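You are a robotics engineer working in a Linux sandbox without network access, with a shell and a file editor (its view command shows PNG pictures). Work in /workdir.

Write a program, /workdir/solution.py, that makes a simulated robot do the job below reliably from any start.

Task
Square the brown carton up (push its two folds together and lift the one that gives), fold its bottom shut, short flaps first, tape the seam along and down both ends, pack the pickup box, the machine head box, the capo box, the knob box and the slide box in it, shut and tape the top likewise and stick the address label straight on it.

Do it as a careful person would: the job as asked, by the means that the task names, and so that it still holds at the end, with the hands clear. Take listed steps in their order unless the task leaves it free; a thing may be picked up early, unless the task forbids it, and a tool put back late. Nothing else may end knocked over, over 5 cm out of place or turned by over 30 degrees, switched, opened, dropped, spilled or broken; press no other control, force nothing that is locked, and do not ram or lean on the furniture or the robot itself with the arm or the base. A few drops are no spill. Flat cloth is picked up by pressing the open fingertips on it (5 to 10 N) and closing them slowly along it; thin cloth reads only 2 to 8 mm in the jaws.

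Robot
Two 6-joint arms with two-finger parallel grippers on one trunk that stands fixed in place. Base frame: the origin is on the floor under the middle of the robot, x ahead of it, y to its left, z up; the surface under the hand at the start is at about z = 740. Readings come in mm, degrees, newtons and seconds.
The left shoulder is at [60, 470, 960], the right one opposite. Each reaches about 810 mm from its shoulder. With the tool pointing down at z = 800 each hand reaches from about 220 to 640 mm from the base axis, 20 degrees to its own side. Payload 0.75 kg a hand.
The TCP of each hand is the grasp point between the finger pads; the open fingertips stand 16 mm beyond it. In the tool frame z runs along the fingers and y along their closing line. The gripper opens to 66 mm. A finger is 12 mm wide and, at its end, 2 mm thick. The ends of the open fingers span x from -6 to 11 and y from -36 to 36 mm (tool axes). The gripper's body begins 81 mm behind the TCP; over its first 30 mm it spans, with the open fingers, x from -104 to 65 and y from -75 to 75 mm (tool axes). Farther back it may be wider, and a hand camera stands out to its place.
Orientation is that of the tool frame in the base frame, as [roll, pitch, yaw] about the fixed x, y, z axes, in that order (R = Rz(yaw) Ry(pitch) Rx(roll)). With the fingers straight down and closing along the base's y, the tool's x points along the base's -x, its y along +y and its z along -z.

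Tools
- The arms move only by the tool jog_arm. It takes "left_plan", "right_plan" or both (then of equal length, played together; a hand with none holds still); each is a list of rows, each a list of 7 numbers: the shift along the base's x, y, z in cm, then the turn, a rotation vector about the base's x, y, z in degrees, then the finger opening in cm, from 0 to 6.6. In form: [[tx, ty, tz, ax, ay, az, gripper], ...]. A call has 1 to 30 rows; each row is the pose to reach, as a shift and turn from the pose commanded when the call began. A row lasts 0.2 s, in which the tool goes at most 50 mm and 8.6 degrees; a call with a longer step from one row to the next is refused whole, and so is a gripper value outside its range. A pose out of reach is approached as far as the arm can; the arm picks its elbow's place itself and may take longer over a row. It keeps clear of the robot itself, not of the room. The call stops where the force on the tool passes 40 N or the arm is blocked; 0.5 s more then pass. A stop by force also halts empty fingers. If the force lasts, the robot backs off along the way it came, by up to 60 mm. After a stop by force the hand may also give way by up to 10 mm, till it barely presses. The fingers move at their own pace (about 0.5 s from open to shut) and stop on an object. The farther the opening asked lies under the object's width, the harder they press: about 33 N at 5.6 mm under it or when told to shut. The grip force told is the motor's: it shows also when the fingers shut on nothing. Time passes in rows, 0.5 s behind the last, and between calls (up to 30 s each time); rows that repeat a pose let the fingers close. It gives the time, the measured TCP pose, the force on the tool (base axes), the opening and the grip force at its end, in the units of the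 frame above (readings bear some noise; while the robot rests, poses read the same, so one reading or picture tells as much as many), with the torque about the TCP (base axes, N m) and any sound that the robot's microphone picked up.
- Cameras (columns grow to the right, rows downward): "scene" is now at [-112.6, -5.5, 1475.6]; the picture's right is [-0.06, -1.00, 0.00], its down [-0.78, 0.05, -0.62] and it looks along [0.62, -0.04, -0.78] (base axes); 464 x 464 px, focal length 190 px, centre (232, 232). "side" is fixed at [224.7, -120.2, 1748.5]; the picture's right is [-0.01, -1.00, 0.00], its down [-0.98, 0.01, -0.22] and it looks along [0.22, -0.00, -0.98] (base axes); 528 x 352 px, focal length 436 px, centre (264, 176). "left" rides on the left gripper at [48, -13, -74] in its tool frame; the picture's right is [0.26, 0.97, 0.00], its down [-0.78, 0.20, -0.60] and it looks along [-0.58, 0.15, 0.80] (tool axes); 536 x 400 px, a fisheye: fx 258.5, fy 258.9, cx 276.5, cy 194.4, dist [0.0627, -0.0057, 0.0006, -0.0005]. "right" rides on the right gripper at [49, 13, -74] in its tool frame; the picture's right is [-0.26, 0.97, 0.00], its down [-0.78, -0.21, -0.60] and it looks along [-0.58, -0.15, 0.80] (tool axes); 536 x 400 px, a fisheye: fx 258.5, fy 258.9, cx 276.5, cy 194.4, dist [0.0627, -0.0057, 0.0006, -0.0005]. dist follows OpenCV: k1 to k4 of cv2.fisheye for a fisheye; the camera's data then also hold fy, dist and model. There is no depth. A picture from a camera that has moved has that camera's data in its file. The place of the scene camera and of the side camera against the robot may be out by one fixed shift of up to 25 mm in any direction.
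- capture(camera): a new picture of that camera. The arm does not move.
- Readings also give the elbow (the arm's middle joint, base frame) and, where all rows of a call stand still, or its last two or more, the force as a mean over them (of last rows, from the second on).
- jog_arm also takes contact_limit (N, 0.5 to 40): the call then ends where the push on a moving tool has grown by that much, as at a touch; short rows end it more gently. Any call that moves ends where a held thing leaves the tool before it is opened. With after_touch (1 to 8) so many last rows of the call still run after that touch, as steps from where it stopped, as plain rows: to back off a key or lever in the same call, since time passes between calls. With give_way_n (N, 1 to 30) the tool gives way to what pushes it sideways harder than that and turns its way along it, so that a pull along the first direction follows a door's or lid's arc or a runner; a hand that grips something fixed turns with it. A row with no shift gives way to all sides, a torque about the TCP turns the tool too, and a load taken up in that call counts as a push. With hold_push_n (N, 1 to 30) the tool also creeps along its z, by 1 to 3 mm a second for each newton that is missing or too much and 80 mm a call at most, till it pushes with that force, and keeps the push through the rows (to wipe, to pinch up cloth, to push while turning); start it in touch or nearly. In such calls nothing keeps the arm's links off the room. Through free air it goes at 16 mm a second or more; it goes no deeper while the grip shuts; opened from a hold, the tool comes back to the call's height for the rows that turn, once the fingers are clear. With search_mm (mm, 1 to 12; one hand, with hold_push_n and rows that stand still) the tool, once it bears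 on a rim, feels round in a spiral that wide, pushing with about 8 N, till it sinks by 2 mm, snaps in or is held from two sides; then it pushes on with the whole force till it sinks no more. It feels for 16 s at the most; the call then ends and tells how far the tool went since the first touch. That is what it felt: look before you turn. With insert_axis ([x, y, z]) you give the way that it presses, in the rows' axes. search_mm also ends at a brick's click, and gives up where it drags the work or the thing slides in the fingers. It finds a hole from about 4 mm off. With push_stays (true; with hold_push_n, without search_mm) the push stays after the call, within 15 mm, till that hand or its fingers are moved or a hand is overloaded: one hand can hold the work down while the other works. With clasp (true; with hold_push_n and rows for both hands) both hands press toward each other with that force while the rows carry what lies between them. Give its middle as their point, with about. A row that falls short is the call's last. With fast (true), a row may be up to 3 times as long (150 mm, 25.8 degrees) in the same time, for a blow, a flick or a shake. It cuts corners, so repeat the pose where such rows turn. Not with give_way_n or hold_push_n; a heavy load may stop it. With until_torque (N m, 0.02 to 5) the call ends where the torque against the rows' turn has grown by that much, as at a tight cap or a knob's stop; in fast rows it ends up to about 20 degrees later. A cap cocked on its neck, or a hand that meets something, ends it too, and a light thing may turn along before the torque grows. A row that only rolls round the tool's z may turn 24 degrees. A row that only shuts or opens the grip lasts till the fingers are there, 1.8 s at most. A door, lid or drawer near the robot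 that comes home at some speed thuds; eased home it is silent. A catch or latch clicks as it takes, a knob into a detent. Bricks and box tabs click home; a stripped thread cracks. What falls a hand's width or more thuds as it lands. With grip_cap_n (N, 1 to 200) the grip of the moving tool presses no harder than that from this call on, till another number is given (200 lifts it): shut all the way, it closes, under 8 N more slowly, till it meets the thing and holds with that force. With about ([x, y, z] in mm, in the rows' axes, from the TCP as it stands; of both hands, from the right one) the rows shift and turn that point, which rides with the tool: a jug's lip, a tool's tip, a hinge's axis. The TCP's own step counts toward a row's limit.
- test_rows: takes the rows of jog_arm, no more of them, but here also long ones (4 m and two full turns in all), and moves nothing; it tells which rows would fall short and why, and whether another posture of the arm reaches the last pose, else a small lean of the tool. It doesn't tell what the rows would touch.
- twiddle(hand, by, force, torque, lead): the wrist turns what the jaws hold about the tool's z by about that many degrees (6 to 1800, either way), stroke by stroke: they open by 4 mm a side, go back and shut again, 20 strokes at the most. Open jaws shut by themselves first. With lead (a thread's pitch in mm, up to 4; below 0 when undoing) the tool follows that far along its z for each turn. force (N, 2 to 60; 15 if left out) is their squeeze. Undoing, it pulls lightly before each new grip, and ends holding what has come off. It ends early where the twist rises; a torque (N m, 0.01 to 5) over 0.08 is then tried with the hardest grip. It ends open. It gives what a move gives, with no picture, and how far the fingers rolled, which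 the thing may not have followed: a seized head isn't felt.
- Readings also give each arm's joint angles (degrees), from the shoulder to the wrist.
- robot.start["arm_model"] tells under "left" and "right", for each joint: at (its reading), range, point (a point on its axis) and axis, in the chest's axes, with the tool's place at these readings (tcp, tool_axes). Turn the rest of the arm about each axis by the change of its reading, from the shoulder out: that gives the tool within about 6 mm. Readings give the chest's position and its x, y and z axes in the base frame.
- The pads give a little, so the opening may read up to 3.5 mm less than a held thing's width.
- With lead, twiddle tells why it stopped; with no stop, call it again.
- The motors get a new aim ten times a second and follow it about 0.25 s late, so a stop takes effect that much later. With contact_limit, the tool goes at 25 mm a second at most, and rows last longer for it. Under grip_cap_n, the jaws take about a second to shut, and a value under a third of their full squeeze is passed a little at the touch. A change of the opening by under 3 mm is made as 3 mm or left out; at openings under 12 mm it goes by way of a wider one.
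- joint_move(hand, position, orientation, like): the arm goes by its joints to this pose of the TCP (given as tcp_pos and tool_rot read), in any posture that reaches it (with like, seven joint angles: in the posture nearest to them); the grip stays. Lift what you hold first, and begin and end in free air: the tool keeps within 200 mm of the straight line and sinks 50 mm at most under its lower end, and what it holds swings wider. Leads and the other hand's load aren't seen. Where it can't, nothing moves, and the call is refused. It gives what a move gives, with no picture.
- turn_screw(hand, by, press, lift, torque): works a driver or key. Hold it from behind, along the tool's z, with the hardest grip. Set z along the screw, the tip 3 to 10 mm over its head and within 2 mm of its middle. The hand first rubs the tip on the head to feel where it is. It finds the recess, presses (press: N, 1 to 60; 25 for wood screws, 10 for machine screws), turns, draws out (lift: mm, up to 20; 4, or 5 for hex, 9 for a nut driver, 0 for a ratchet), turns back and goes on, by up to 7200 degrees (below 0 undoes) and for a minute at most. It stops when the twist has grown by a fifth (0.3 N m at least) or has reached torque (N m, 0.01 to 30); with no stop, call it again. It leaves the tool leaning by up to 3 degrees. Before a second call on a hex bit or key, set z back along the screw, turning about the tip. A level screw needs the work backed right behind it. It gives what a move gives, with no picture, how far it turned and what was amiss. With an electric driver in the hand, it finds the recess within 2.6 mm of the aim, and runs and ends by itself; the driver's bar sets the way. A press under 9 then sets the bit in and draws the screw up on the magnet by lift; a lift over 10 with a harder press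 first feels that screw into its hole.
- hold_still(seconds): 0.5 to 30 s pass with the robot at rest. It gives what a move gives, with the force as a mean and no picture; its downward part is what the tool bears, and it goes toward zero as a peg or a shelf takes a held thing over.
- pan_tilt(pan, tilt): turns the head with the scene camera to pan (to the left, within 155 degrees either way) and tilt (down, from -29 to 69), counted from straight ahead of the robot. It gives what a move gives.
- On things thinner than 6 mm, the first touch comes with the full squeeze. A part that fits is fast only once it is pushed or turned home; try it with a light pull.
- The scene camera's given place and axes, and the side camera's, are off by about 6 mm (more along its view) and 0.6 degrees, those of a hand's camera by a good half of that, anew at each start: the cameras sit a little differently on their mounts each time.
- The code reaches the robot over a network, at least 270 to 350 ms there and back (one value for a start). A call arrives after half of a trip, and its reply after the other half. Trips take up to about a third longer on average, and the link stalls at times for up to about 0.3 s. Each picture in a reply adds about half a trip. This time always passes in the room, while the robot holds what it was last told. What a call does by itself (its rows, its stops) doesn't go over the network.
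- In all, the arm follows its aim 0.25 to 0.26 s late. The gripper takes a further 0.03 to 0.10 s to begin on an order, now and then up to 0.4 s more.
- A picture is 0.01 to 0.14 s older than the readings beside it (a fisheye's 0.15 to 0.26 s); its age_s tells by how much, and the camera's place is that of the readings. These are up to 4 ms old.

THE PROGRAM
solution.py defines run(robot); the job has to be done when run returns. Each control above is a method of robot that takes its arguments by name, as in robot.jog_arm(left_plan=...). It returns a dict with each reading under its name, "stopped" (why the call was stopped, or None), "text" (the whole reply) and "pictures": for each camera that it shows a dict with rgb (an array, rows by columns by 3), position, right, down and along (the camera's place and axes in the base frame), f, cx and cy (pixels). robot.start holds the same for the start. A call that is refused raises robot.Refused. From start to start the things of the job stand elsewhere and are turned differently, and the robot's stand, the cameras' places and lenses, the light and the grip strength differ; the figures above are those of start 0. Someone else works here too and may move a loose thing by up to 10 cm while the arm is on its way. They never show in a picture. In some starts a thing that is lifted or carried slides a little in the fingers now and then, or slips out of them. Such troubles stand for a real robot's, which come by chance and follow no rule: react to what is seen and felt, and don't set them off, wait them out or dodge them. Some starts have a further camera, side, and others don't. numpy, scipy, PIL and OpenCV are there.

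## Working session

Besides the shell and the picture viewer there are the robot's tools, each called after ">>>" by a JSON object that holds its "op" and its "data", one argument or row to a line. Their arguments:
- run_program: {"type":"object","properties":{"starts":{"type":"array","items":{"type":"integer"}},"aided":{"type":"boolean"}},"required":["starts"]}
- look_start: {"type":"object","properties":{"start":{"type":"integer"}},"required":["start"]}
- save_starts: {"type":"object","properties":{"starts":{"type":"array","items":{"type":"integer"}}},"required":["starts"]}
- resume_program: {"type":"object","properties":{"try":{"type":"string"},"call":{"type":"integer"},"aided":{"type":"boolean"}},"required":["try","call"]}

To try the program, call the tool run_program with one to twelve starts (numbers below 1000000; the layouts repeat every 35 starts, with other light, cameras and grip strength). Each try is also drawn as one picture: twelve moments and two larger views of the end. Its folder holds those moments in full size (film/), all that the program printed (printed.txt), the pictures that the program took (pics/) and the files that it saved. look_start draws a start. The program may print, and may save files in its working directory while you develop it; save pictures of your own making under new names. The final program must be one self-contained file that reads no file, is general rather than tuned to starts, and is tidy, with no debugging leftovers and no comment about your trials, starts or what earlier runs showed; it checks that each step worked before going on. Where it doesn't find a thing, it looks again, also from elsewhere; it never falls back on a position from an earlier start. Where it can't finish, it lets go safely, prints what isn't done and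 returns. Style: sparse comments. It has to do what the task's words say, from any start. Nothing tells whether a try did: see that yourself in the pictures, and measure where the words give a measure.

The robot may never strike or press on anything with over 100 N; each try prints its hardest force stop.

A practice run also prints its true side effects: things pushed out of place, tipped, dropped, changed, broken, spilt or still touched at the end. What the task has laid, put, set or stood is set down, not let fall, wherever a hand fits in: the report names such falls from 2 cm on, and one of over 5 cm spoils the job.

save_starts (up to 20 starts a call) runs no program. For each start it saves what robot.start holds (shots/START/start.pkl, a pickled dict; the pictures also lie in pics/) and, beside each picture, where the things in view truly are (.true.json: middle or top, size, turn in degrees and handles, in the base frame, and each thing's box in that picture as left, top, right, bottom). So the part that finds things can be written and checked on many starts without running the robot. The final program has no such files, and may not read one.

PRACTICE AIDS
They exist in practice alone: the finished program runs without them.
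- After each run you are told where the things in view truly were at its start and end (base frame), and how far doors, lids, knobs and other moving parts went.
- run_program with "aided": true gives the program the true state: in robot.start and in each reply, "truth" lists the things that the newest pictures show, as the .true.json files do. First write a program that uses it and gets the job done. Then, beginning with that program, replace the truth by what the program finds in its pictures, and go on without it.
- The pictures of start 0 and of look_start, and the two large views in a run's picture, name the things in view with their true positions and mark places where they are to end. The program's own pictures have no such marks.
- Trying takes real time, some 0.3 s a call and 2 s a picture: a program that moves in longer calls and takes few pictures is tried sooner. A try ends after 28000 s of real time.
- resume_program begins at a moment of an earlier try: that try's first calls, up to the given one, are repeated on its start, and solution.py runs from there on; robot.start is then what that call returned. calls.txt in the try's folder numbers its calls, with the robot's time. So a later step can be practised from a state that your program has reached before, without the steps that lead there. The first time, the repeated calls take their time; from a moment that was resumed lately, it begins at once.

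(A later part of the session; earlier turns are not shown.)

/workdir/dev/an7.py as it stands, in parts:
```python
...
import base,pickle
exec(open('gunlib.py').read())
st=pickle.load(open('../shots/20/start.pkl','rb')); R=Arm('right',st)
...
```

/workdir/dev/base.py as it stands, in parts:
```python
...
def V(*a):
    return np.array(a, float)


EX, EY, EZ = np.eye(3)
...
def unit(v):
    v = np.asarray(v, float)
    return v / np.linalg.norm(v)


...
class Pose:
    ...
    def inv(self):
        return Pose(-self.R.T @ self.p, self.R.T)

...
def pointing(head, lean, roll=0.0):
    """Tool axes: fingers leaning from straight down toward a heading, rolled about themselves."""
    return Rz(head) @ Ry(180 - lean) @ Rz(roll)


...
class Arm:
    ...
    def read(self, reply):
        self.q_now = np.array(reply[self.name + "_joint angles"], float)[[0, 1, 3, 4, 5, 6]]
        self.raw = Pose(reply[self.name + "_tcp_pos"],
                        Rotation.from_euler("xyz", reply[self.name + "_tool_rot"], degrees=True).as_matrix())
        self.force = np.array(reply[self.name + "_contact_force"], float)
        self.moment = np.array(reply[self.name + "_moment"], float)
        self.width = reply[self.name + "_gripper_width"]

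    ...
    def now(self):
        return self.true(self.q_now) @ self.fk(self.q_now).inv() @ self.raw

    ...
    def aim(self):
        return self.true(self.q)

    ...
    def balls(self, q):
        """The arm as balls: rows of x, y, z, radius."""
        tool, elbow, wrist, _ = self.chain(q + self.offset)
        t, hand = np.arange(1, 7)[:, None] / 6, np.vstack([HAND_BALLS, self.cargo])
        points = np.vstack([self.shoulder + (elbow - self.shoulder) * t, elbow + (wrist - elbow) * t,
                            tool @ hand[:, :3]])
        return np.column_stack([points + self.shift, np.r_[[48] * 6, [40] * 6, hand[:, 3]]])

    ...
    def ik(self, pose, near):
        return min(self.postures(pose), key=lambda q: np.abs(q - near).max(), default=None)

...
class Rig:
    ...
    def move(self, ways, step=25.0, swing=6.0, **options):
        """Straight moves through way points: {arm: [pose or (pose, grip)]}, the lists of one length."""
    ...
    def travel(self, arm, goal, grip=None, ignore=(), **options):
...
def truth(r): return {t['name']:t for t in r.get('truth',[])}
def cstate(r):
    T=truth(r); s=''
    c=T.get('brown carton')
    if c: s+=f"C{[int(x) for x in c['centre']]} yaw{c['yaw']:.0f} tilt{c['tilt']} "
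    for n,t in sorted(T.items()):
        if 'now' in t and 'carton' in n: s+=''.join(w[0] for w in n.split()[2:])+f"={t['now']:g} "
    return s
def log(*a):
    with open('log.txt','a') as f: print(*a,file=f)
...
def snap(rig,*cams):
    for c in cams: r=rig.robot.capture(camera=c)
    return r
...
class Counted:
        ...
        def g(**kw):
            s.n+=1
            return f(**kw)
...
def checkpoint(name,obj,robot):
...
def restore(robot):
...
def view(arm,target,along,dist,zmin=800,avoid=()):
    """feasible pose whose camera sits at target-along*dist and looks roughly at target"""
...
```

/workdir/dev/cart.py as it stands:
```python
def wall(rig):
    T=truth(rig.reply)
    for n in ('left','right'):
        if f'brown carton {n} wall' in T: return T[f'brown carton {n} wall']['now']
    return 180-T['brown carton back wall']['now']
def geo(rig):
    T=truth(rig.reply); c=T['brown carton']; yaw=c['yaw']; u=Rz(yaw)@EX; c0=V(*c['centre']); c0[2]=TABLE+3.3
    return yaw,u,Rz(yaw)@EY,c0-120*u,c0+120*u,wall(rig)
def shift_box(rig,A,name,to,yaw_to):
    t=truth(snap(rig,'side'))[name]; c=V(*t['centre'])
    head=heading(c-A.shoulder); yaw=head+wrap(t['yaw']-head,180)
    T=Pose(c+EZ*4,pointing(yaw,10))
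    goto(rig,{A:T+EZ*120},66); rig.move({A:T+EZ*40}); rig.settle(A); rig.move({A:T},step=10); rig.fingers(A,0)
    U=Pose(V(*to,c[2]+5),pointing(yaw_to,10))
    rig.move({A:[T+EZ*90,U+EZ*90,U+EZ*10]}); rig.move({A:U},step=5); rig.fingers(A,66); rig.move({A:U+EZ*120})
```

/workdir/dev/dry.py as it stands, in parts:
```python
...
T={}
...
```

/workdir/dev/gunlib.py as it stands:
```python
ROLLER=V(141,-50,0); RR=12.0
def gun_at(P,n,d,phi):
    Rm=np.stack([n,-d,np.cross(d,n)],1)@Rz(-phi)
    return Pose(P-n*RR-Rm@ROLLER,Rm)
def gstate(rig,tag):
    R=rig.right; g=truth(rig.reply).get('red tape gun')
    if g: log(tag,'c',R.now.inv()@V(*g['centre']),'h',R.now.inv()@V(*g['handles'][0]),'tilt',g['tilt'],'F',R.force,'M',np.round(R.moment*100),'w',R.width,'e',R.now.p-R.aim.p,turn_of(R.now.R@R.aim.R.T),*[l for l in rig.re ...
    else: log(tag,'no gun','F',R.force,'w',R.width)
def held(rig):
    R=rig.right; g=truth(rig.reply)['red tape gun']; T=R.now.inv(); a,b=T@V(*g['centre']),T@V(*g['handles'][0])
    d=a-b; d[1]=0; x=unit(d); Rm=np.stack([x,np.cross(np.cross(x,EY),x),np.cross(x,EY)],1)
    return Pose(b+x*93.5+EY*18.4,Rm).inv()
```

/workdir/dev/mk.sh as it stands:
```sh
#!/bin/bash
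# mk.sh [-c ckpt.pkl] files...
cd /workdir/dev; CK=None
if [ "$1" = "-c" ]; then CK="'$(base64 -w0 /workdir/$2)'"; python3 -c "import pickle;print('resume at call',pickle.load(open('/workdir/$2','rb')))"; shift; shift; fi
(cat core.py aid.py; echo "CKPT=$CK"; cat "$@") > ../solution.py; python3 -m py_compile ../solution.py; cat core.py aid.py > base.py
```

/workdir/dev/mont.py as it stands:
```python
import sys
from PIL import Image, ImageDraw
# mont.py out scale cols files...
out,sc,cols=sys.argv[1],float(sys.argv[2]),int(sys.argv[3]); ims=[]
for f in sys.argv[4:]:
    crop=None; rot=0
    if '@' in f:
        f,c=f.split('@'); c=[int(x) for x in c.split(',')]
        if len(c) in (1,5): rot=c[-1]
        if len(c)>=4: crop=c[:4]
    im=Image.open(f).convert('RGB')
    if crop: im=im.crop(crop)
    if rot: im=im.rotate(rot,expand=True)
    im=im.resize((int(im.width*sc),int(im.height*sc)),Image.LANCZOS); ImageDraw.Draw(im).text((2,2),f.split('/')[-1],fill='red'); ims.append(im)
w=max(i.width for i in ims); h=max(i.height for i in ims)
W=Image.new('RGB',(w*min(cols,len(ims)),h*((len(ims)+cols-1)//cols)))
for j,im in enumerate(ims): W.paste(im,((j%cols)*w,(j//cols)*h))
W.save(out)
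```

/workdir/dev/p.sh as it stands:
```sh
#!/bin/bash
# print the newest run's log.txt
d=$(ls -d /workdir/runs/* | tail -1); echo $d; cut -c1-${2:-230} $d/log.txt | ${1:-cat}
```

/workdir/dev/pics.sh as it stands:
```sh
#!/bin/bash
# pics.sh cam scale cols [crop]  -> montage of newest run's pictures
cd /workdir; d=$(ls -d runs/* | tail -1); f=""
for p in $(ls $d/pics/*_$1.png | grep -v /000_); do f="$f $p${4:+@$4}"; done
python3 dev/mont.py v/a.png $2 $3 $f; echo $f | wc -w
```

```bash
cd /workdir; dev/p.sh cat 220; d=$(ls -d runs/* | tail -1)/pics; python3 dev/mont.py v/a.png 1 2 $(ls $d/*_right.png | tail -2) $(ls $d/*_left.png | tail -1) $(ls $d/*_side.png | tail -1)
```

```text
/workdir/runs/041_start20
firm t346 l[322.5 -89.4 943.4] e[ 4.3 -3.  25.1] F[-0.2 -1.3 12.8] w66.0 | C[292, -209, 872] yaw-61 tilt90 bbf=90 bw=92.4 fbf=89.2 lbf=89.7 ltf=0 lw=87.6 rbf=89.7 rw=87.6 
above t358 r[ 533.3 -519.7  814. ] e[-1.3 -0.1  0. ] F[ 0.6 -0.2  1.9] w54.8 | C[292, -209, 872] yaw-61 tilt90 bbf=90 bw=92.4 fbf=89.3 lbf=89.7 ltf=0 lw=87.6 rbf=89.7 
h10 c [ 31.5 -11.9  48.3] h [-32.2  -0.1 -22.2] tilt 0 F [-1.9  0.6  4. ] M [-3.  9.  4.] w 54.8 e [-0.8 -0.9 -1. ] [-0.1  0.1 -0.2]
h2 c [ 37.4 -11.2  43.7] h [-26.3   0.4 -26.9] tilt 0 F [-3.3 -0.3  2.6] M [-2. 10.  1.] w 54.8 e [-1.3 -0.5 -0.5] [-0.   0.1 -0.1]
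shut c [ 36.9 -13.6  43. ] h [-26.1  -0.5 -27. ] tilt 0 F [-2.6  0.5  1.6] M [ 1. 19. -8.] w 21.9 e [-0.3 -1.5 -0.7] [-0.  -0.  -0.3]
lift c [ 34.6 -16.1  44.8] h [-24.8  -0.1 -27.9] tilt 4 F [ 0.9 -0.5 -7.1] M [-8. 25.  5.] w 21.7 e [-5.6 -2.1 -8.2] [-0.4  1.4 -0.2]
lift2 c [ 35.2 -17.2  44.5] h [-24.4  -0.7 -28.1] tilt 4 F [ 1.7 -0.2 -6.8] M [-15.  29.  -7.] w 21.7 e [-1.6 -1.5 -5.4] [0.  1.1 0.1]
hold [-56.3 -17.7  -1. ] [-180.    -0.     4.1]ls: cannot access 'runs/041_start20/pics/*_left.png': No such file or directory
```

View /workdir/v/a.png

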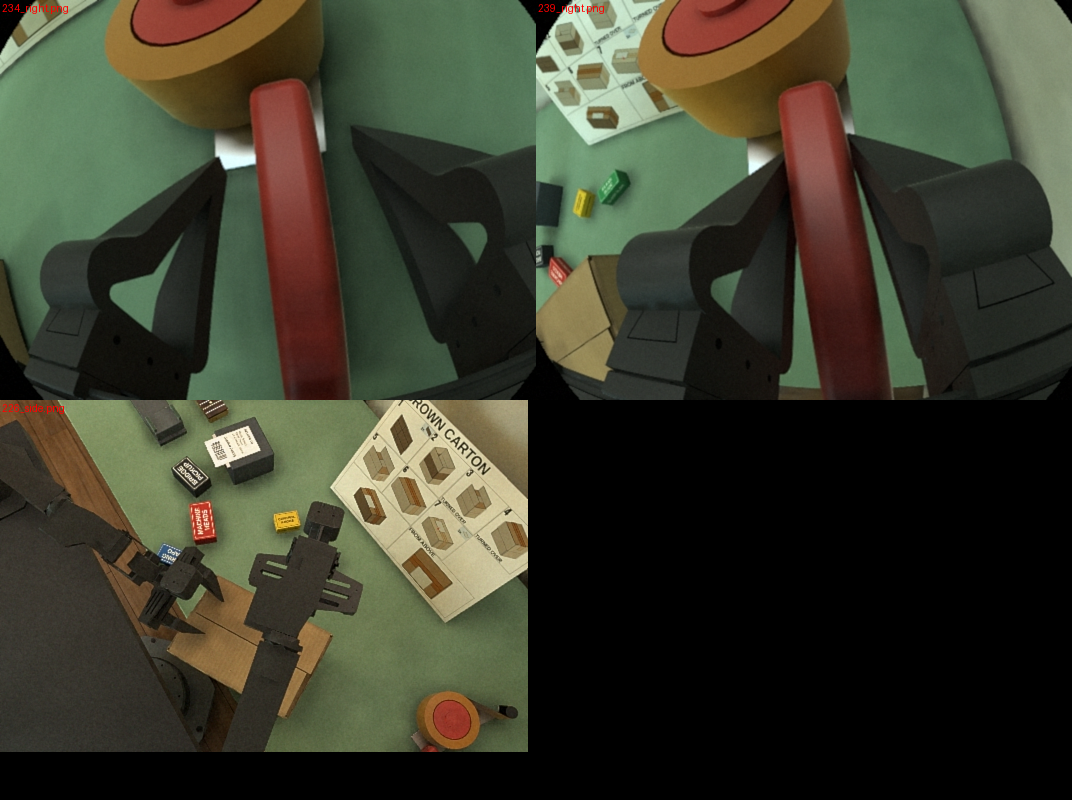

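```bash
cd /workdir/dev; python3 - <<'E'
s=open('gunlib.py').read()
s=s.replace("Rm=np.stack([x,np.cross(np.cross(x,EY),x),np.cross(x,EY)],1)\n    return Pose(b+x*93.5+EY*18.4,Rm).inv()","Rm=np.stack([x,-EY,np.cross(x,-EY)],1)\n    return Pose(b+x*93.5-EY*18.4,Rm).inv()")
open('gunlib.py','w').write(s)
E
./mk.sh -c runs/039_start20/ck_span.pkl cart.py flap.py gunlib.py e27.py; python3 dry.py | tail -3
```

```text
resume at call 180
dry ok, clock 410
```

>>> {"op": "resume_program", "data": {
  "try": "039_start20",
  "call": 180,
  "aided": true
}}

```text
start 20: the program ran to its end; ended at 417 s after 43 calls; force stops 0; side effects: pc carton is still touched; pc carton back bottom is still touched; pc gun is still touched; picture: runs/042_start20/film.png
truly, at the start (base frame, mm): brown carton middle [449.0, -114.0, 742.0], turned -72.0 degrees; pickup box middle [465.0, 287.0, 759.0], turned 102.0 degrees; brown carton inside top [407.0, -128.0, 823.0], turned -72.0 degrees; machine head box middle [428.0, 164.0, 756.0], turned 68.0 degrees; capo box middle [327.0, 122.0, 753.0], turned 124.0 degrees; knob box middle [588.0, 58.0, 754.0], turned -26.0 degrees; slide box middle [621.0, -58.0, 756.0], turned -55.0 degrees; address label middle [580.0, 274.0, 815.0], turned -99.0 degrees; brown carton left bottom flap middle [353.0, -104.0, 748.0], turned to 0.0 degrees (shut 90.0, open 0.0); brown carton front bottom flap middle [362.0, -143.0, 742.0], turned to 0.0 degrees (shut 90.0, open 0.0); brown carton left wall middle [436.0, -76.0, 748.0], turned to 2.0 degrees (shut 90.0, open 0.0); brown carton back bottom flap middle [413.0, -295.0, 751.0], turned to 0.0 degrees (shut 90.0, open 0.0); brown carton back wall middle [499.0,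 -266.0, 751.0], turned to 178.0 degrees (shut 90.0, open 0.0); brown carton left top flap middle [519.0, -49.0, 748.0], turned to 0.0 degrees (shut 90.0, open 0.0); brown carton front top flap middle [536.0, -86.0, 742.0], turned to 0.0 degrees (shut 90.0, open 0.0); brown carton back top flap middle [586.0, -237.0, 751.0], turned to 0.0 degrees (shut 90.0, open 0.0)
truly, at the end (base frame, mm): brown carton middle [201.0, 18.0, 851.0], turned -77.0 degrees; pickup box middle [465.0, 287.0, 759.0], turned 102.0 degrees; brown carton inside top [266.0, 37.0, 914.0], turned -77.0 degrees; machine head box middle [428.0, 164.0, 756.0], turned 68.0 degrees; capo box middle [318.0, 204.0, 753.0], turned 103.0 degrees; knob box middle [599.0, 59.0, 754.0], turned -21.0 degrees; slide box middle [622.0, -59.0, 756.0], turned -55.0 degrees; address label middle [580.0, 274.0, 815.0], turned -99.0 degrees; brown carton front bottom flap middle [212.0, 25.0, 933.0], turned to 51.7 degrees (shut 90.0, open 0.0); brown carton back bottom flap middle [304.0, 48.0, 952.0], turned to 58.9 degrees (shut 90.0, open 0.0); red tape gun middle [340.0, -156.0, 1044.0], turned 160.0 degrees; brown carton left bottom flap middle [247.0, 116.0, 913.0], turned to 87.7 degrees (shut 90.0, open 0.0); brown carton right bottom flap middle [285.0, -42.0, 923.0], turned to 87.9 degrees (shut 90.0, open 0.0); brown carton back wall middle [355.0, 57.0, 891.0], turned to 90.2 degrees (shut 90.0, open 0.0); brown carton left wall middle [249.0, 156.0, 864.0], turned to 89.8 degrees (shut 90.0, open 0.0); brown carton right wall middle [306.0, -81.0, 878.0], turned to 89.8 degrees (shut 90.0, open 0.0)
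truly, parts that move: brown carton left bottom flap turns from 90 (shut) to 0 (open) degrees: 0 at the start, 0 to 89.9 on the way, 87.7 at the end; brown carton front bottom flap turns from 90 (shut) to 0 (open) degrees: 0 at the start, 0 to 89.4 on the way, 51.7 at the end; brown carton left wall turns from 90 (shut) to 0 (open) degrees: 2 at the start, 2 to 89.9 on the way, 89.8 at the end; brown carton back bottom flap turns from 90 (shut) to 0 (open) degrees: 0 at the start, 0 to 90.2 on the way, 58.9 at the end; brown carton back wall turns from 90 (shut) to 0 (open) degrees: 178 at the start, 90.1 to 178 on the way, 90.2 at the end; brown carton left top flap turns from 90 (shut) to 0 (open) degrees: 0 at the start, 0 to 2.3 on the way, 2.2 at the end; brown carton front top flap turns from 90 (shut) to 0 (open) degrees: 0 at the start, 0 to 1.3 on the way, 0.4 at the end; brown carton back top flap turns from 90 (shut) to 0 (open) degrees: 0 at the start, 0 to 0 on the way, 0 at the end
```

```bash
cd /workdir; dev/p.sh cat 220 | tail -n +8; d=$(ls -d runs/* | tail -1)/pics; python3 dev/mont.py v/a.png 1 2 $(ls $d/*_right.png | tail -1) $(ls $d/*_left.png | tail -1) $(ls $d/*_side.png | tail -1) $(ls $d/*_scene.png | tail -1)
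```

```text
lift2 c [ 34.3 -16.8  44. ] h [-24.9  -0.4 -28.6] tilt 4 F [ 1.  -0.5 -7.4] M [-15.  22.  -5.] w 21.7 e [ 1.1 -2.5 -5.1] [-0.3  0.8 -0.4]
hold [-55.6 -18.8   1.3] [ 0.  -2.8 -0. ]
before roller [160.7   0.6 -47.7] aim [160.   0. -48.] F [ 3.   4.2 -3.1] w 21.7 gc [ 33. -17.  45.] C[292, -209, 872] yaw-61 tilt90 bbf=90 fbf=89.4 lw=87.6 
CHECKPOINT gun 203
x140 roller [141.6  -2.  -49.4] aim [140.   0. -48.] F [ 2.2  5.2 -3.9] w 21.7 gc [ 34. -17.  45.] C[292, -209, 872] yaw-61 tilt90 bbf=90 fbf=89.4 lw=87.6 
x130 roller [135.8  -1.6 -50.8] aim [130.   0. -48.] F [ 4.8  4.5 -2.5] w 21.7 gc [ 33. -17.  45.] C[289, -207, 872] yaw-61 tilt89 bbf=90 fbf=88.9 lw=87.6 
x122 roller [132.6  -1.4 -51. ] aim [122.   0. -48.] F [ 5.4  4.2 -2.1] w 21.7 gc [ 33. -18.  45.] C[287, -206, 873] yaw-61 tilt89 bbf=90 fbf=88.5 lw=87.6 
x122 z-30 roller [131.   -2.5 -31.8] aim [122.   0. -30.] F [ 3.1 -0.1 -6.5] w 21.7 gc [ 34. -18.  45.] C[287, -206, 873] yaw-61 tilt89 bbf=90 fbf=88.5 lw=87.6 
x122 z-10 roller [129.9  -2.3 -12.9] aim [122.   0. -10.] F [ 3.2  0.3 -6.7] w 21.7 gc [ 34. -17.  45.] C[287, -206, 873] yaw-61 tilt89 bbf=90 fbf=88.5 lw=87.6 
x120 z3 roller [129.5  -1.9   0.1] aim [120.   0.   3.] F [ 3.7  1.1 -7. ] w 21.7 gc [ 33. -17.  44.] C[287, -206, 873] yaw-61 tilt89 bbf=90 fbf=88.5 lw=87.6 
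x110 z6 roller [126.3  -2.3   2.5] aim [110.  -0.   6.] F [ 5.5  2.  -4.7] w 21.8 gc [ 33. -18.  45.] C[287, -205, 873] yaw-61 tilt89 bbf=90 fbf=88.5 lw=87.6  heard: rip
x90 z5 roller [113.   -2.3  -0.1] aim [90.  0.  5.] F [ 9.4  3.1 -0.9] w 22.7 gc [ 32. -22.  44.] C[287, -205, 873] yaw-61 tilt89 bbf=90 fbf=88.5 lw=87.6 
x50 z5 roller [92.7 -1.1 -2.9] aim [50.  0.  5.] F [12.3  5.2 -2. ] w 26.5 gc [ 33. -27.  42.] C[286, -205, 873] yaw-61 tilt89 bbf=90.1 fbf=88.5 lw=87.6  heard: rip
x10 z5 roller [50.3 -0.2 -3.6] aim [10.  0.  5.] F [13.5  3.9 -0.1] w 31.1 gc [ 40. -36.  36.] C[266, -189, 870] yaw-70 tilt88 bbf=90.2 fbf=88.8 lw=87.6 
CHECKPOINT half 214
left up roller [18.7 -1.1  2.6] aim [10.  0.  5.] F [ 2.8  1.1 -4. ] w 26.3 gc [ 48. -31.  33.] C[245, -144, 868] yaw-75 tilt88 bbf=60.9 fbf=69.4 lw=89.3 
x-30 z5 roller [-25.5   1.5   4.6] aim [-30.   0.   5.] F [ 2.2 -3.9 -7.4] w 21.8 gc [ 52. -18.  44.] C[210, -62, 858] yaw-72 tilt81 bbf=52.2 fbf=51.7 lw=89.9 
x-70 z5 roller [-61.8   1.9   3.5] aim [-70.  -0.   5.] F [ 3.7 -4.2 -6. ] w 21.8 gc [ 52. -19.  43.] C[211, -25, 855] yaw-71 tilt78 bbf=56.7 fbf=51.7 lw=89.9 
x-105 z5 roller [-100.2   -1.3    2.7] aim [-105.   -0.    5.] F [ 2.7 -3.6 -6.7] w 21.8 gc [ 52. -19.  44.] C[201, 17, 852] yaw-76 tilt76 bbf=59.1 fbf=51.7 lw=89.8 
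CHECKPOINT far 223
```

View /workdir/v/a.png

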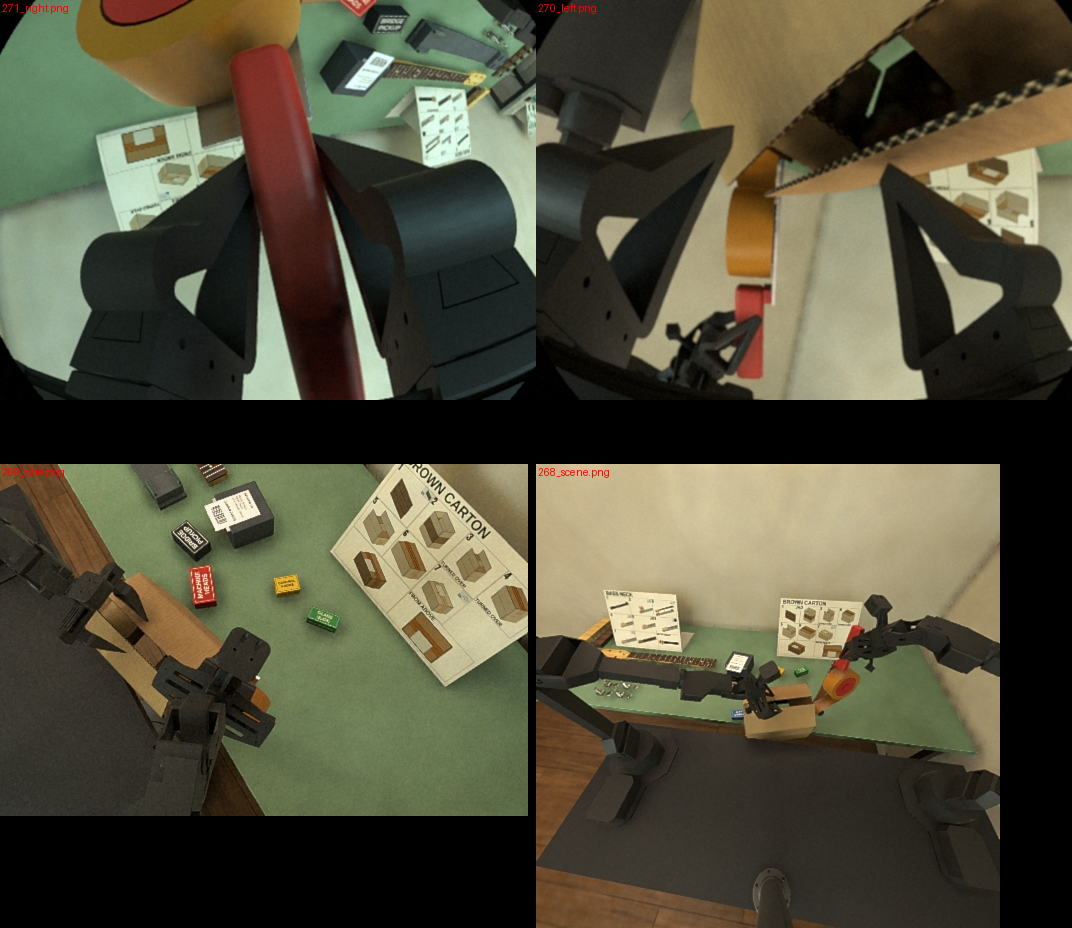

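```bash
cd /workdir/dev; cat >> gunlib.py <<'E'
def gs(rig,tag,F,hold):
    R=rig.right; p=F.inv()@(R.now@hold.inv()@ROLLER); a=F.inv()@(R.aim@hold.inv()@ROLLER); g=truth(rig.reply).get('red tape gun')
    log(tag,'roller',p,'F',F.R.T@R.force,'w',R.width,'gc',np.round(R.now.inv()@V(*g['centre'])) if g else '',re.sub(r' [bfrl]tf=[-0-9.]*| (bw|rw|lbf|rbf|lw)=[-0-9.]*','',cstate(rig.reply)),*[l for l in rig.reply['text'].split('\n') if 'heard' in l])
E
cat > e28.py <<'E'
def run(robot):
    robot=Counted(robot); rig=restore(robot); L,R=rig.arms
    F,hold=rig.keep; u=F.R[:,0]
    at=lambda x,z,phi: gun_at(F@V(x,0,z-12),-EZ,-u,phi)@hold
    for x in (140,130,124):
        rig.move({R:at(x,-48,12)},step=4); gs(rig,f'x{x}',F,hold)
    for x,z in ((124,-20),(124,5),(124,17),(112,20),(102,12),(90,7),(50,7),(10,7)):
        rig.move({R:at(x,z,12)},step=5); gs(rig,f'x{x} z{z}',F,hold)
    snap(rig,'scene')
    checkpoint('half',(rig),robot)
    rig.move({L:L.aim+EZ*40},step=8); gs(rig,'left up',F,hold)
    rig.move({L:L.aim+(EZ*20-u*150)}); snap(rig,'left')
    for x,z in ((-30,7),(-70,7),(-105,7)):
        rig.move({R:at(x,z,12)},step=5); gs(rig,f'x{x} z{z}',F,hold)
    snap(rig,'scene','side','left')
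    checkpoint('far',rig,robot)
E
./mk.sh -c runs/042_start20/ck_gun.pkl cart.py flap.py gunlib.py e28.py; python3 dry.py | tail -3
```

```text
resume at call 203
dry ok, clock 417
```

>>> {"op": "resume_program", "data": {
  "try": "042_start20",
  "call": 203,
  "aided": true
}}

```text
start 20: the program ran to its end; ended at 418 s after 21 calls; force stops 0; side effects: pc gun is still touched; picture: runs/043_start20/film.png
truly, at the start (base frame, mm): brown carton middle [449.0, -114.0, 742.0], turned -72.0 degrees; pickup box middle [465.0, 287.0, 759.0], turned 102.0 degrees; brown carton inside top [407.0, -128.0, 823.0], turned -72.0 degrees; machine head box middle [428.0, 164.0, 756.0], turned 68.0 degrees; capo box middle [327.0, 122.0, 753.0], turned 124.0 degrees; knob box middle [588.0, 58.0, 754.0], turned -26.0 degrees; slide box middle [621.0, -58.0, 756.0], turned -55.0 degrees; address label middle [580.0, 274.0, 815.0], turned -99.0 degrees; brown carton left bottom flap middle [353.0, -104.0, 748.0], turned to 0.0 degrees (shut 90.0, open 0.0); brown carton front bottom flap middle [362.0, -143.0, 742.0], turned to 0.0 degrees (shut 90.0, open 0.0); brown carton left wall middle [436.0, -76.0, 748.0], turned to 2.0 degrees (shut 90.0, open 0.0); brown carton back bottom flap middle [413.0, -295.0, 751.0], turned to 0.0 degrees (shut 90.0, open 0.0); brown carton back wall middle [499.0, -266.0, 751.0], turned to 178.0 degrees (shut 90.0, open 0.0); brown carton left top flap middle [519.0, -49.0, 748.0], turned to 0.0 degrees (shut 90.0, open 0.0); brown carton front top flap middle [536.0, -86.0, 742.0], turned to 0.0 degrees (shut 90.0, open 0.0); brown carton back top flap middle [586.0, -237.0, 751.0], turned to 0.0 degrees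 (shut 90.0, open 0.0)
truly, at the end (base frame, mm): brown carton middle [286.0, -204.0, 873.0], turned -61.0 degrees; pickup box middle [465.0, 287.0, 759.0], turned 102.0 degrees; brown carton inside top [355.0, -163.0, 920.0], turned -61.0 degrees; machine head box middle [428.0, 164.0, 756.0], turned 68.0 degrees; capo box middle [327.0, 122.0, 753.0], turned 124.0 degrees; knob box middle [599.0, 59.0, 754.0], turned -21.0 degrees; slide box middle [622.0, -59.0, 756.0], turned -55.0 degrees; address label middle [580.0, 274.0, 815.0], turned -99.0 degrees; red tape gun middle [352.0, -147.0, 1061.0], turned 116.0 degrees; brown carton left wall middle [301.0, -61.0, 868.0], turned to 87.6 degrees (shut 90.0, open 0.0); brown carton left bottom flap middle [316.0, -96.0, 917.0], turned to 89.9 degrees (shut 90.0, open 0.0); brown carton back bottom flap middle [394.0, -149.0, 927.0], turned to 90.2 degrees (shut 90.0, open 0.0); brown carton front bottom flap middle [319.0, -183.0, 925.0], turned to 90.2 degrees (shut 90.0, open 0.0); brown carton right bottom flap middle [397.0, -236.0, 927.0], turned to 89.9 degrees (shut 90.0, open 0.0); brown carton left top flap middle [305.0, -64.0, 781.0], turned to 0.0 degrees (shut 90.0, open 0.0); brown carton back wall middle [432.0, -131.0, 878.0], turned to 92.4 degrees (shut 90.0, open 0.0)
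truly, parts that move: brown carton left bottom flap turns from 90 (shut) to 0 (open) degrees: 0 at the start, 0 to 90 on the way, 89.9 at the end; brown carton front bottom flap turns from 90 (shut) to 0 (open) degrees: 0 at the start, 0 to 90.3 on the way, 90.2 at the end; brown carton left wall turns from 90 (shut) to 0 (open) degrees: 2 at the start, 2 to 87.6 on the way, 87.6 at the end; brown carton back bottom flap turns from 90 (shut) to 0 (open) degrees: 0 at the start, 0 to 90.3 on the way, 90.2 at the end; brown carton back wall turns from 90 (shut) to 0 (open) degrees: 178 at the start, 92.4 to 178 on the way, 92.4 at the end; brown carton left top flap turns from 90 (shut) to 0 (open) degrees: 0 at the start, 0 to 0 on the way, 0 at the end; brown carton front top flap turns from 90 (shut) to 0 (open) degrees: 0 at the start, 0 to 1.3 on the way, 1.3 at the end; brown carton back top flap turns from 90 (shut) to 0 (open) degrees: 0 at the start, 0 to 0 on the way, 0 at the end
```

```bash
cd /workdir; dev/p.sh cat 220; d=$(ls -d runs/* | tail -1)/pics; python3 dev/mont.py v/a.png 1 2 $(ls $d/*_left.png | tail -2); python3 dev/mont.py v/b.png 3 2 $(for f in $(ls $d/*_scene.png | tail -2); do echo $f@200,140,380,290; done)
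```

```text
/workdir/runs/043_start20
x140 roller [141.6  -2.2 -49.5] F [ 2.2  5.5 -3. ] w 21.7 gc [ 34. -17.  45.] C[292, -209, 872] yaw-61 tilt90 bbf=90 fbf=89.4 
x130 roller [135.7  -1.8 -51. ] F [ 5.4  4.1 -3.3] w 21.7 gc [ 33. -17.  45.] C[289, -207, 872] yaw-61 tilt89 bbf=90 fbf=88.9 
x124 roller [133.5  -1.4 -50.7] F [ 5.   3.7 -2.5] w 21.7 gc [ 34. -17.  45.] C[287, -206, 873] yaw-61 tilt89 bbf=90 fbf=88.5 
x124 z-20 roller [131.1  -2.5 -20.8] F [ 2.8  1.5 -5.8] w 21.7 gc [ 33. -17.  45.] C[287, -206, 873] yaw-61 tilt89 bbf=90 fbf=88.4 
x124 z5 roller [129.8  -1.6   4.1] F [ 1.6  1.2 -7. ] w 21.7 gc [ 33. -17.  45.] C[287, -206, 873] yaw-61 tilt89 bbf=90 fbf=88.4 
x124 z17 roller [123.8  -1.8  17.1] F [-0.1  0.  -6.2] w 21.7 gc [ 33. -17.  45.] C[287, -206, 873] yaw-61 tilt89 bbf=90 fbf=88.4 
x112 z20 roller [115.2   1.5  22.6] F [ 2.8  3.7 -0.8] w 21.7 gc [ 34. -18.  45.] C[287, -206, 873] yaw-61 tilt89 bbf=90 fbf=88.4 
x102 z12 roller [101.8   0.4  13.8] F [2.4 3.  0.2] w 21.7 gc [ 34. -18.  45.] C[293, -209, 871] yaw-61 tilt90 bbf=90 fbf=90 
x90 z7 roller [90.3  3.2 13.6] F [1.8 3.5 3.9] w 21.7 gc [ 33. -17.  45.] C[293, -209, 871] yaw-61 tilt90 bbf=90.2 fbf=90.2  heard: rip
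x50 z7 roller [49.4  2.3 13.3] F [1.  3.9 2.5] w 21.7 gc [ 34. -17.  45.] C[293, -209, 871] yaw-61 tilt90 bbf=90.3 fbf=90.3  heard: rip
x10 z7 roller [ 8.5  1.  13.1] F [1.2 3.6 1. ] w 21.7 gc [ 34. -17.  45.] C[293, -209, 871] yaw-61 tilt90 bbf=90.3 fbf=90.3  heard: rip, rip
CHECKPOINT half 215
left up roller [ 7.5  1.3 13.3] F [0.6 3.6 1.7] w 21.7 gc [ 33. -18.  44.] C[293, -209, 871] yaw-61 tilt90 bbf=90.3 fbf=90.3 
x-30 z7 roller [-32.3   4.1  12.9] F [ 0.6 -3.7 -2.2] w 21.7 gc [ 33. -17.  45.] C[293, -209, 871] yaw-61 tilt90 bbf=90.2 fbf=90.3  heard: rip
x-70 z7 roller [-73.5   4.2  12.9] F [ 2.2 -3.3 -2.9] w 21.7 gc [ 34. -17.  45.] C[292, -209, 872] yaw-61 tilt90 bbf=90.2 fbf=90.2  heard: rip
x-105 z7 roller [-106.7    1.1   11.3] F [ 1.5 -4.  -3.6] w 21.7 gc [ 33. -17.  45.] C[286, -204, 873] yaw-61 tilt88 bbf=90.2 fbf=90.2 
CHECKPOINT far 224
```

View /workdir/v/b.png

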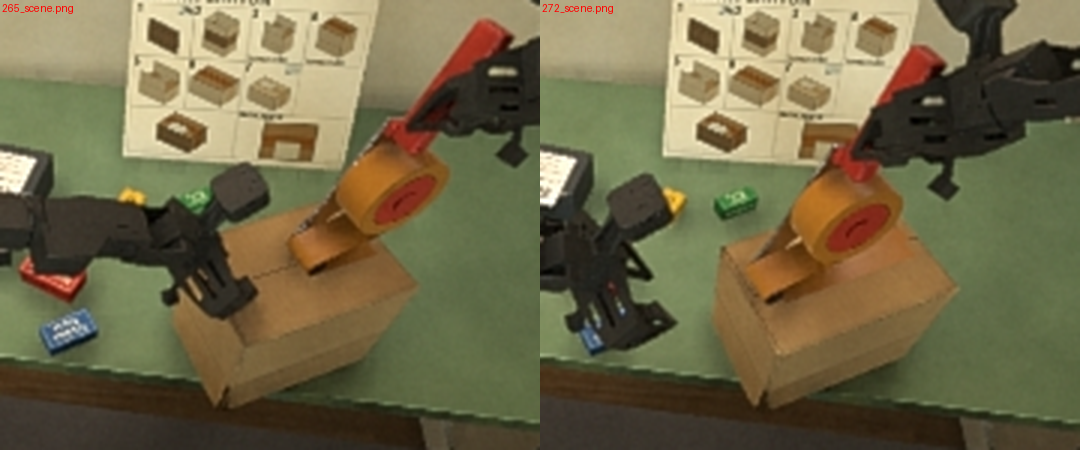

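```bash
cd /workdir/dev; cat > e29.py <<'E'
def run(robot):
    robot=Counted(robot); rig=restore(robot); L,R=rig.arms
    F,hold=rig.keep; u=F.R[:,0]; v=F.R[:,1]
    at=lambda x,z,phi: gun_at(F@V(x,0,z-12),-EZ,-u,phi)@hold
    way=[(-120,12,12),(-140,12,12),(-175,12,12),(-185,5,20),(-185,-10,20),(-185,-20,30),(-185,-30,35),(-190,-40,40),(-200,-45,47),(-230,0,30)]
    av=[R.balls(R.ik(at(*w),R.q)) for w in way]
    P=view(L,F@V(-150,0,-10),unit(v*0.8+u*0.6-EZ*0.1),210,850,av)
    rig.travel(L,L.ik(P,L.q)); snap(rig,'left')
    checkpoint('view',rig,robot)
    for w in way:
        rig.move({R:at(*w)},step=5,swing=2); gs(rig,f'{w}',F,hold); snap(rig,'left')
    snap(rig,'scene')
    checkpoint('end',rig,robot)
E
./mk.sh -c runs/043_start20/ck_far.pkl cart.py flap.py gunlib.py e29.py; python3 dry.py | tail -3
```

```text
resume at call 224
dry ok, clock 443
```

>>> {"op": "resume_program", "data": {
  "try": "043_start20",
  "call": 224,
  "aided": true
}}

```text
start 20: the program ran to its end; ended at 449 s after 24 calls; force stops 1, the hardest at 40 N; side effects: pc gun is still touched; picture: runs/044_start20/film.png
truly, at the start (base frame, mm): brown carton middle [449.0, -114.0, 742.0], turned -72.0 degrees; pickup box middle [465.0, 287.0, 759.0], turned 102.0 degrees; brown carton inside top [407.0, -128.0, 823.0], turned -72.0 degrees; machine head box middle [428.0, 164.0, 756.0], turned 68.0 degrees; capo box middle [327.0, 122.0, 753.0], turned 124.0 degrees; knob box middle [588.0, 58.0, 754.0], turned -26.0 degrees; slide box middle [621.0, -58.0, 756.0], turned -55.0 degrees; address label middle [580.0, 274.0, 815.0], turned -99.0 degrees; brown carton left bottom flap middle [353.0, -104.0, 748.0], turned to 0.0 degrees (shut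 90.0, open 0.0); brown carton front bottom flap middle [362.0, -143.0, 742.0], turned to 0.0 degrees (shut 90.0, open 0.0); brown carton left wall middle [436.0, -76.0, 748.0], turned to 2.0 degrees (shut 90.0, open 0.0); brown carton back bottom flap middle [413.0, -295.0, 751.0], turned to 0.0 degrees (shut 90.0, open 0.0); brown carton back wall middle [499.0, -266.0, 751.0], turned to 178.0 degrees (shut 90.0, open 0.0); brown carton left top flap middle [519.0, -49.0, 748.0], turned to 0.0 degrees (shut 90.0, open 0.0); brown carton front top flap middle [536.0, -86.0, 742.0], turned to 0.0 degrees (shut 90.0, open 0.0); brown carton back top flap middle [586.0, -237.0, 751.0], turned to 0.0 degrees (shut 90.0, open 0.0)
truly, at the end (base frame, mm): brown carton middle [292.0, -205.0, 871.0], turned -62.0 degrees; pickup box middle [465.0, 287.0, 759.0], turned 102.0 degrees; brown carton inside top [364.0, -167.0, 916.0], turned -62.0 degrees; machine head box middle [428.0, 164.0, 756.0], turned 68.0 degrees; capo box middle [327.0, 122.0, 753.0], turned 124.0 degrees; knob box middle [599.0, 59.0, 754.0], turned -21.0 degrees; slide box middle [622.0, -59.0, 756.0], turned -55.0 degrees; address label middle [580.0, 274.0, 815.0], turned -99.0 degrees; red tape gun middle [303.0, -71.0, 1026.0], turned 134.0 degrees; brown carton left wall middle [309.0, -62.0, 871.0], turned to 87.6 degrees (shut 90.0, open 0.0); brown carton left bottom flap middle [326.0, -98.0, 918.0], turned to 90.0 degrees (shut 90.0, open 0.0); brown carton front bottom flap middle [328.0, -186.0, 922.0], turned to 90.3 degrees (shut 90.0, open 0.0); brown carton left top flap middle [309.0, -63.0, 784.0], turned to 1.3 degrees (shut 90.0, open 0.0); brown carton back bottom flap middle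 [404.0, -153.0, 922.0], turned to 90.3 degrees (shut 90.0, open 0.0); brown carton right bottom flap middle [405.0, -240.0, 918.0], turned to 90.0 degrees (shut 90.0, open 0.0); brown carton back wall middle [440.0, -134.0, 871.0], turned to 92.4 degrees (shut 90.0, open 0.0)
truly, parts that move: brown carton left bottom flap turns from 90 (shut) to 0 (open) degrees: 0 at the start, 0 to 90 on the way, 90 at the end; brown carton front bottom flap turns from 90 (shut) to 0 (open) degrees: 0 at the start, 0 to 90.3 on the way, 90.3 at the end; brown carton left wall turns from 90 (shut) to 0 (open) degrees: 2 at the start, 2 to 87.6 on the way, 87.6 at the end; brown carton back bottom flap turns from 90 (shut) to 0 (open) degrees: 0 at the start, 0 to 90.3 on the way, 90.3 at the end; brown carton back wall turns from 90 (shut) to 0 (open) degrees: 178 at the start, 92.4 to 178 on the way, 92.4 at the end; brown carton left top flap turns from 90 (shut) to 0 (open) degrees: 0 at the start, 0 to 1.3 on the way, 1.3 at the end; brown carton front top flap turns from 90 (shut) to 0 (open) degrees: 0 at the start, 0 to 1.1 on the way, 1.1 at the end; brown carton back top flap turns from 90 (shut) to 0 (open) degrees: 0 at the start, 0 to 0 on the way, 0 at the end
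```

```bash
cd /workdir; dev/p.sh cat 220; dev/pics.sh left 0.75 4 60,0,476,330
```

```text
/workdir/runs/044_start20
CHECKPOINT view 227
(-120, 12, 12) roller [-120.1   -1.9   12.2] F [ 2.2 -3.9 -6.9] w 21.7 gc [ 34. -17.  45.] C[293, -210, 871] yaw-61 tilt90 bbf=90.1 fbf=90.1 
(-140, 12, 12) roller [-138.9   -0.8   10.3] F [ 2.9 -3.  -7.2] w 21.7 gc [ 34. -17.  45.] C[293, -210, 871] yaw-61 tilt90 bbf=90.1 fbf=90.1 
(-175, 12, 12) roller [-174.    -1.9   10.5] F [ 1.4 -2.7 -7. ] w 21.7 gc [ 34. -17.  45.] C[293, -210, 871] yaw-61 tilt90 bbf=90.1 fbf=90.1  heard: snap
(-185, 5, 20) roller [-184.    -1.5    2.6] F [-3.2  4.5 -2.8] w 21.7 gc [ 34. -17.  45.] C[293, -210, 871] yaw-61 tilt90 bbf=90.1 fbf=90.1 
(-185, -10, 20) roller [-183.1   -0.1   -9. ] F [-0.5  0.2 -2.2] w 21.7 gc [ 34. -17.  45.] C[293, -210, 871] yaw-61 tilt90 bbf=90.1 fbf=90.1 
(-185, -20, 30) roller [-188.7    4.8   -3.5] F [-1.6  2.3  5.7] w 21.7 gc [ 34. -17.  45.] C[287, -206, 873] yaw-61 tilt89 bbf=90.1 fbf=90.1 
(-185, -30, 35) roller [-190.2   17.3    6.3] F [-0.1 -1.2 17.1] w 21.7 gc [ 35. -17.  43.] C[289, -204, 873] yaw-61 tilt89 bbf=90.1 fbf=90.1 
(-190, -40, 40) roller [-192.    26.5   18.7] F [ 5.6 -1.7 33.4] w 21.7 gc [ 36. -18.  42.] C[291, -202, 873] yaw-61 tilt89 bbf=90.3 fbf=90.3 
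STOP stopped in row 5 (right hand): the force on the tool passed its limit at 40 N (the readings are from after the stop); the commanded pose is now the measured one []
(-200, -45, 47) roller [-196.4   31.3   32.2] F [ 1.5 -0.4  2.3] w 21.7 gc [ 38. -17.  39.] C[286, -201, 873] yaw-63 tilt89 bbf=90.3 fbf=90.3 
(-230, 0, 30) roller [-230.3   -1.     2.4] F [ 2.2 -3.5 -6.4] w 21.7 gc [ 38. -17.  40.] C[292, -205, 871] yaw-62 tilt90 bbf=90.3 fbf=90.3 
CHECKPOINT end 248
12
```

View /workdir/v/a.png

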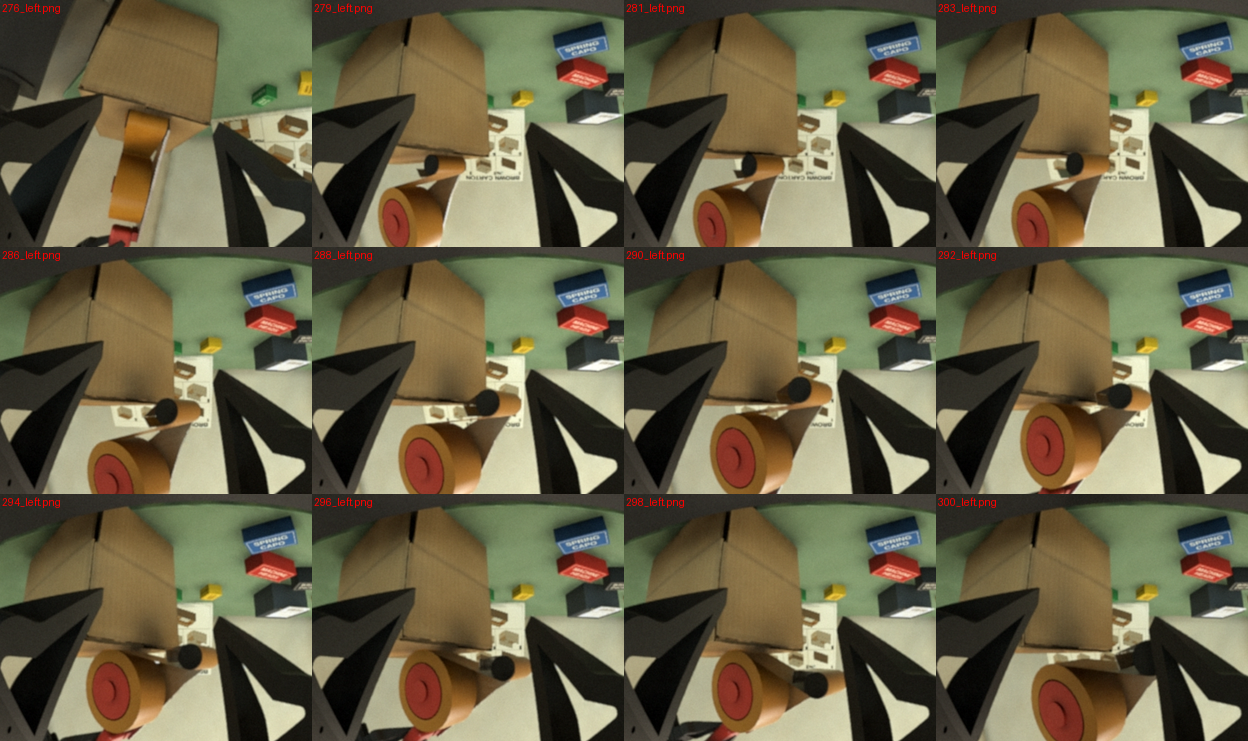

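```bash
cd /workdir; python3 - <<'E'
from PIL import Image
d='runs/044_start20/pics/'
fs=['281','283','286','288','290','300']
W=Image.new('RGB',(1260,680))
for i,f in enumerate(fs):
    im=Image.open(d+f+'_left.png').crop((190,150,380,304)).rotate(180).resize((420,340),Image.LANCZOS)
    W.paste(im,((i%3)*420,(i//3)*340))
W.save('v/a.png')
E
python3 dev/mont.py v/b.png 4 1 $(ls runs/044_start20/pics/*_scene.png | tail -1)@200,170,380,290
```

```text
(no output)
```

View /workdir/v/a.png

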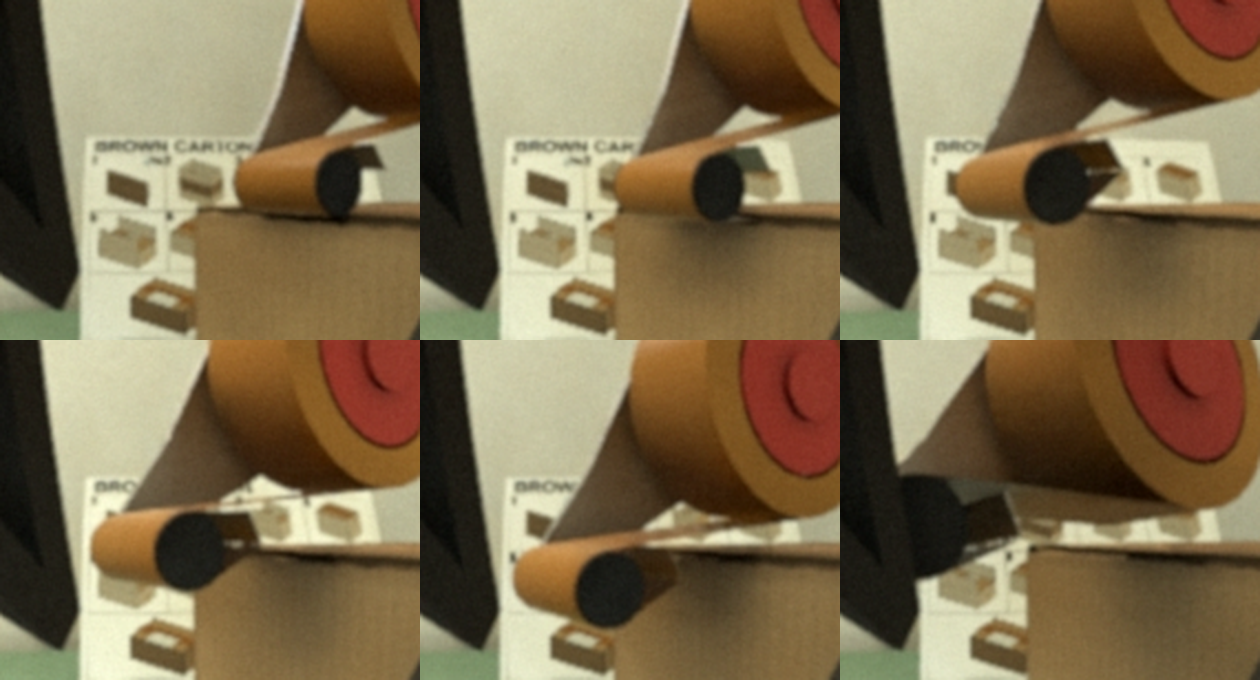

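View /workdir/v/b.png

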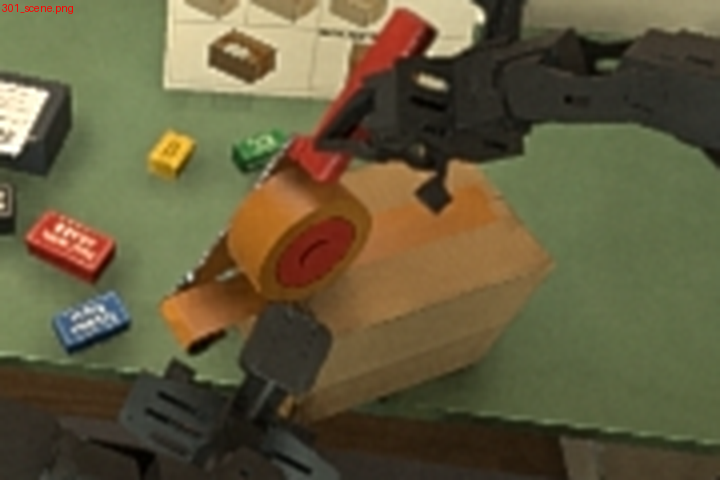

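```bash
cd /workdir/dev; cat > e30.py <<'E'
def run(robot):
    robot=Counted(robot); rig=restore(robot); L,R=rig.arms
    F,hold=rig.keep; u=F.R[:,0]; v=F.R[:,1]
    at=lambda x,z,phi: gun_at(F@V(x,0,z-12),-EZ,-u,phi)@hold
    rig.move({R:at(-220,60,12)}); rig.travel(R,R.ik(at(300,80,12),R.q)); snap(rig,'scene','side','left')
    av=[R.balls(R.q)]
    for tgt,al in ((V(-110,0,-10),u*0.8-EZ*0.7),(V(0,0,0),u*0.3-EZ)):
        P=view(L,F@tgt,unit(al),190,850,av); rig.travel(L,L.ik(P,L.q)); snap(rig,'left')
    rig.travel(L,L.ik(Pose(V(330,200,1050),pointing(-40,30)),L.q))
    rig.move({R:at(300,-20,12)}); snap(rig,'right')
    checkpoint('end',rig,robot)
E
./mk.sh -c runs/044_start20/ck_end.pkl cart.py flap.py gunlib.py e30.py; python3 dry.py | tail -3
```

```text
resume at call 248
dry ok, clock 471
```

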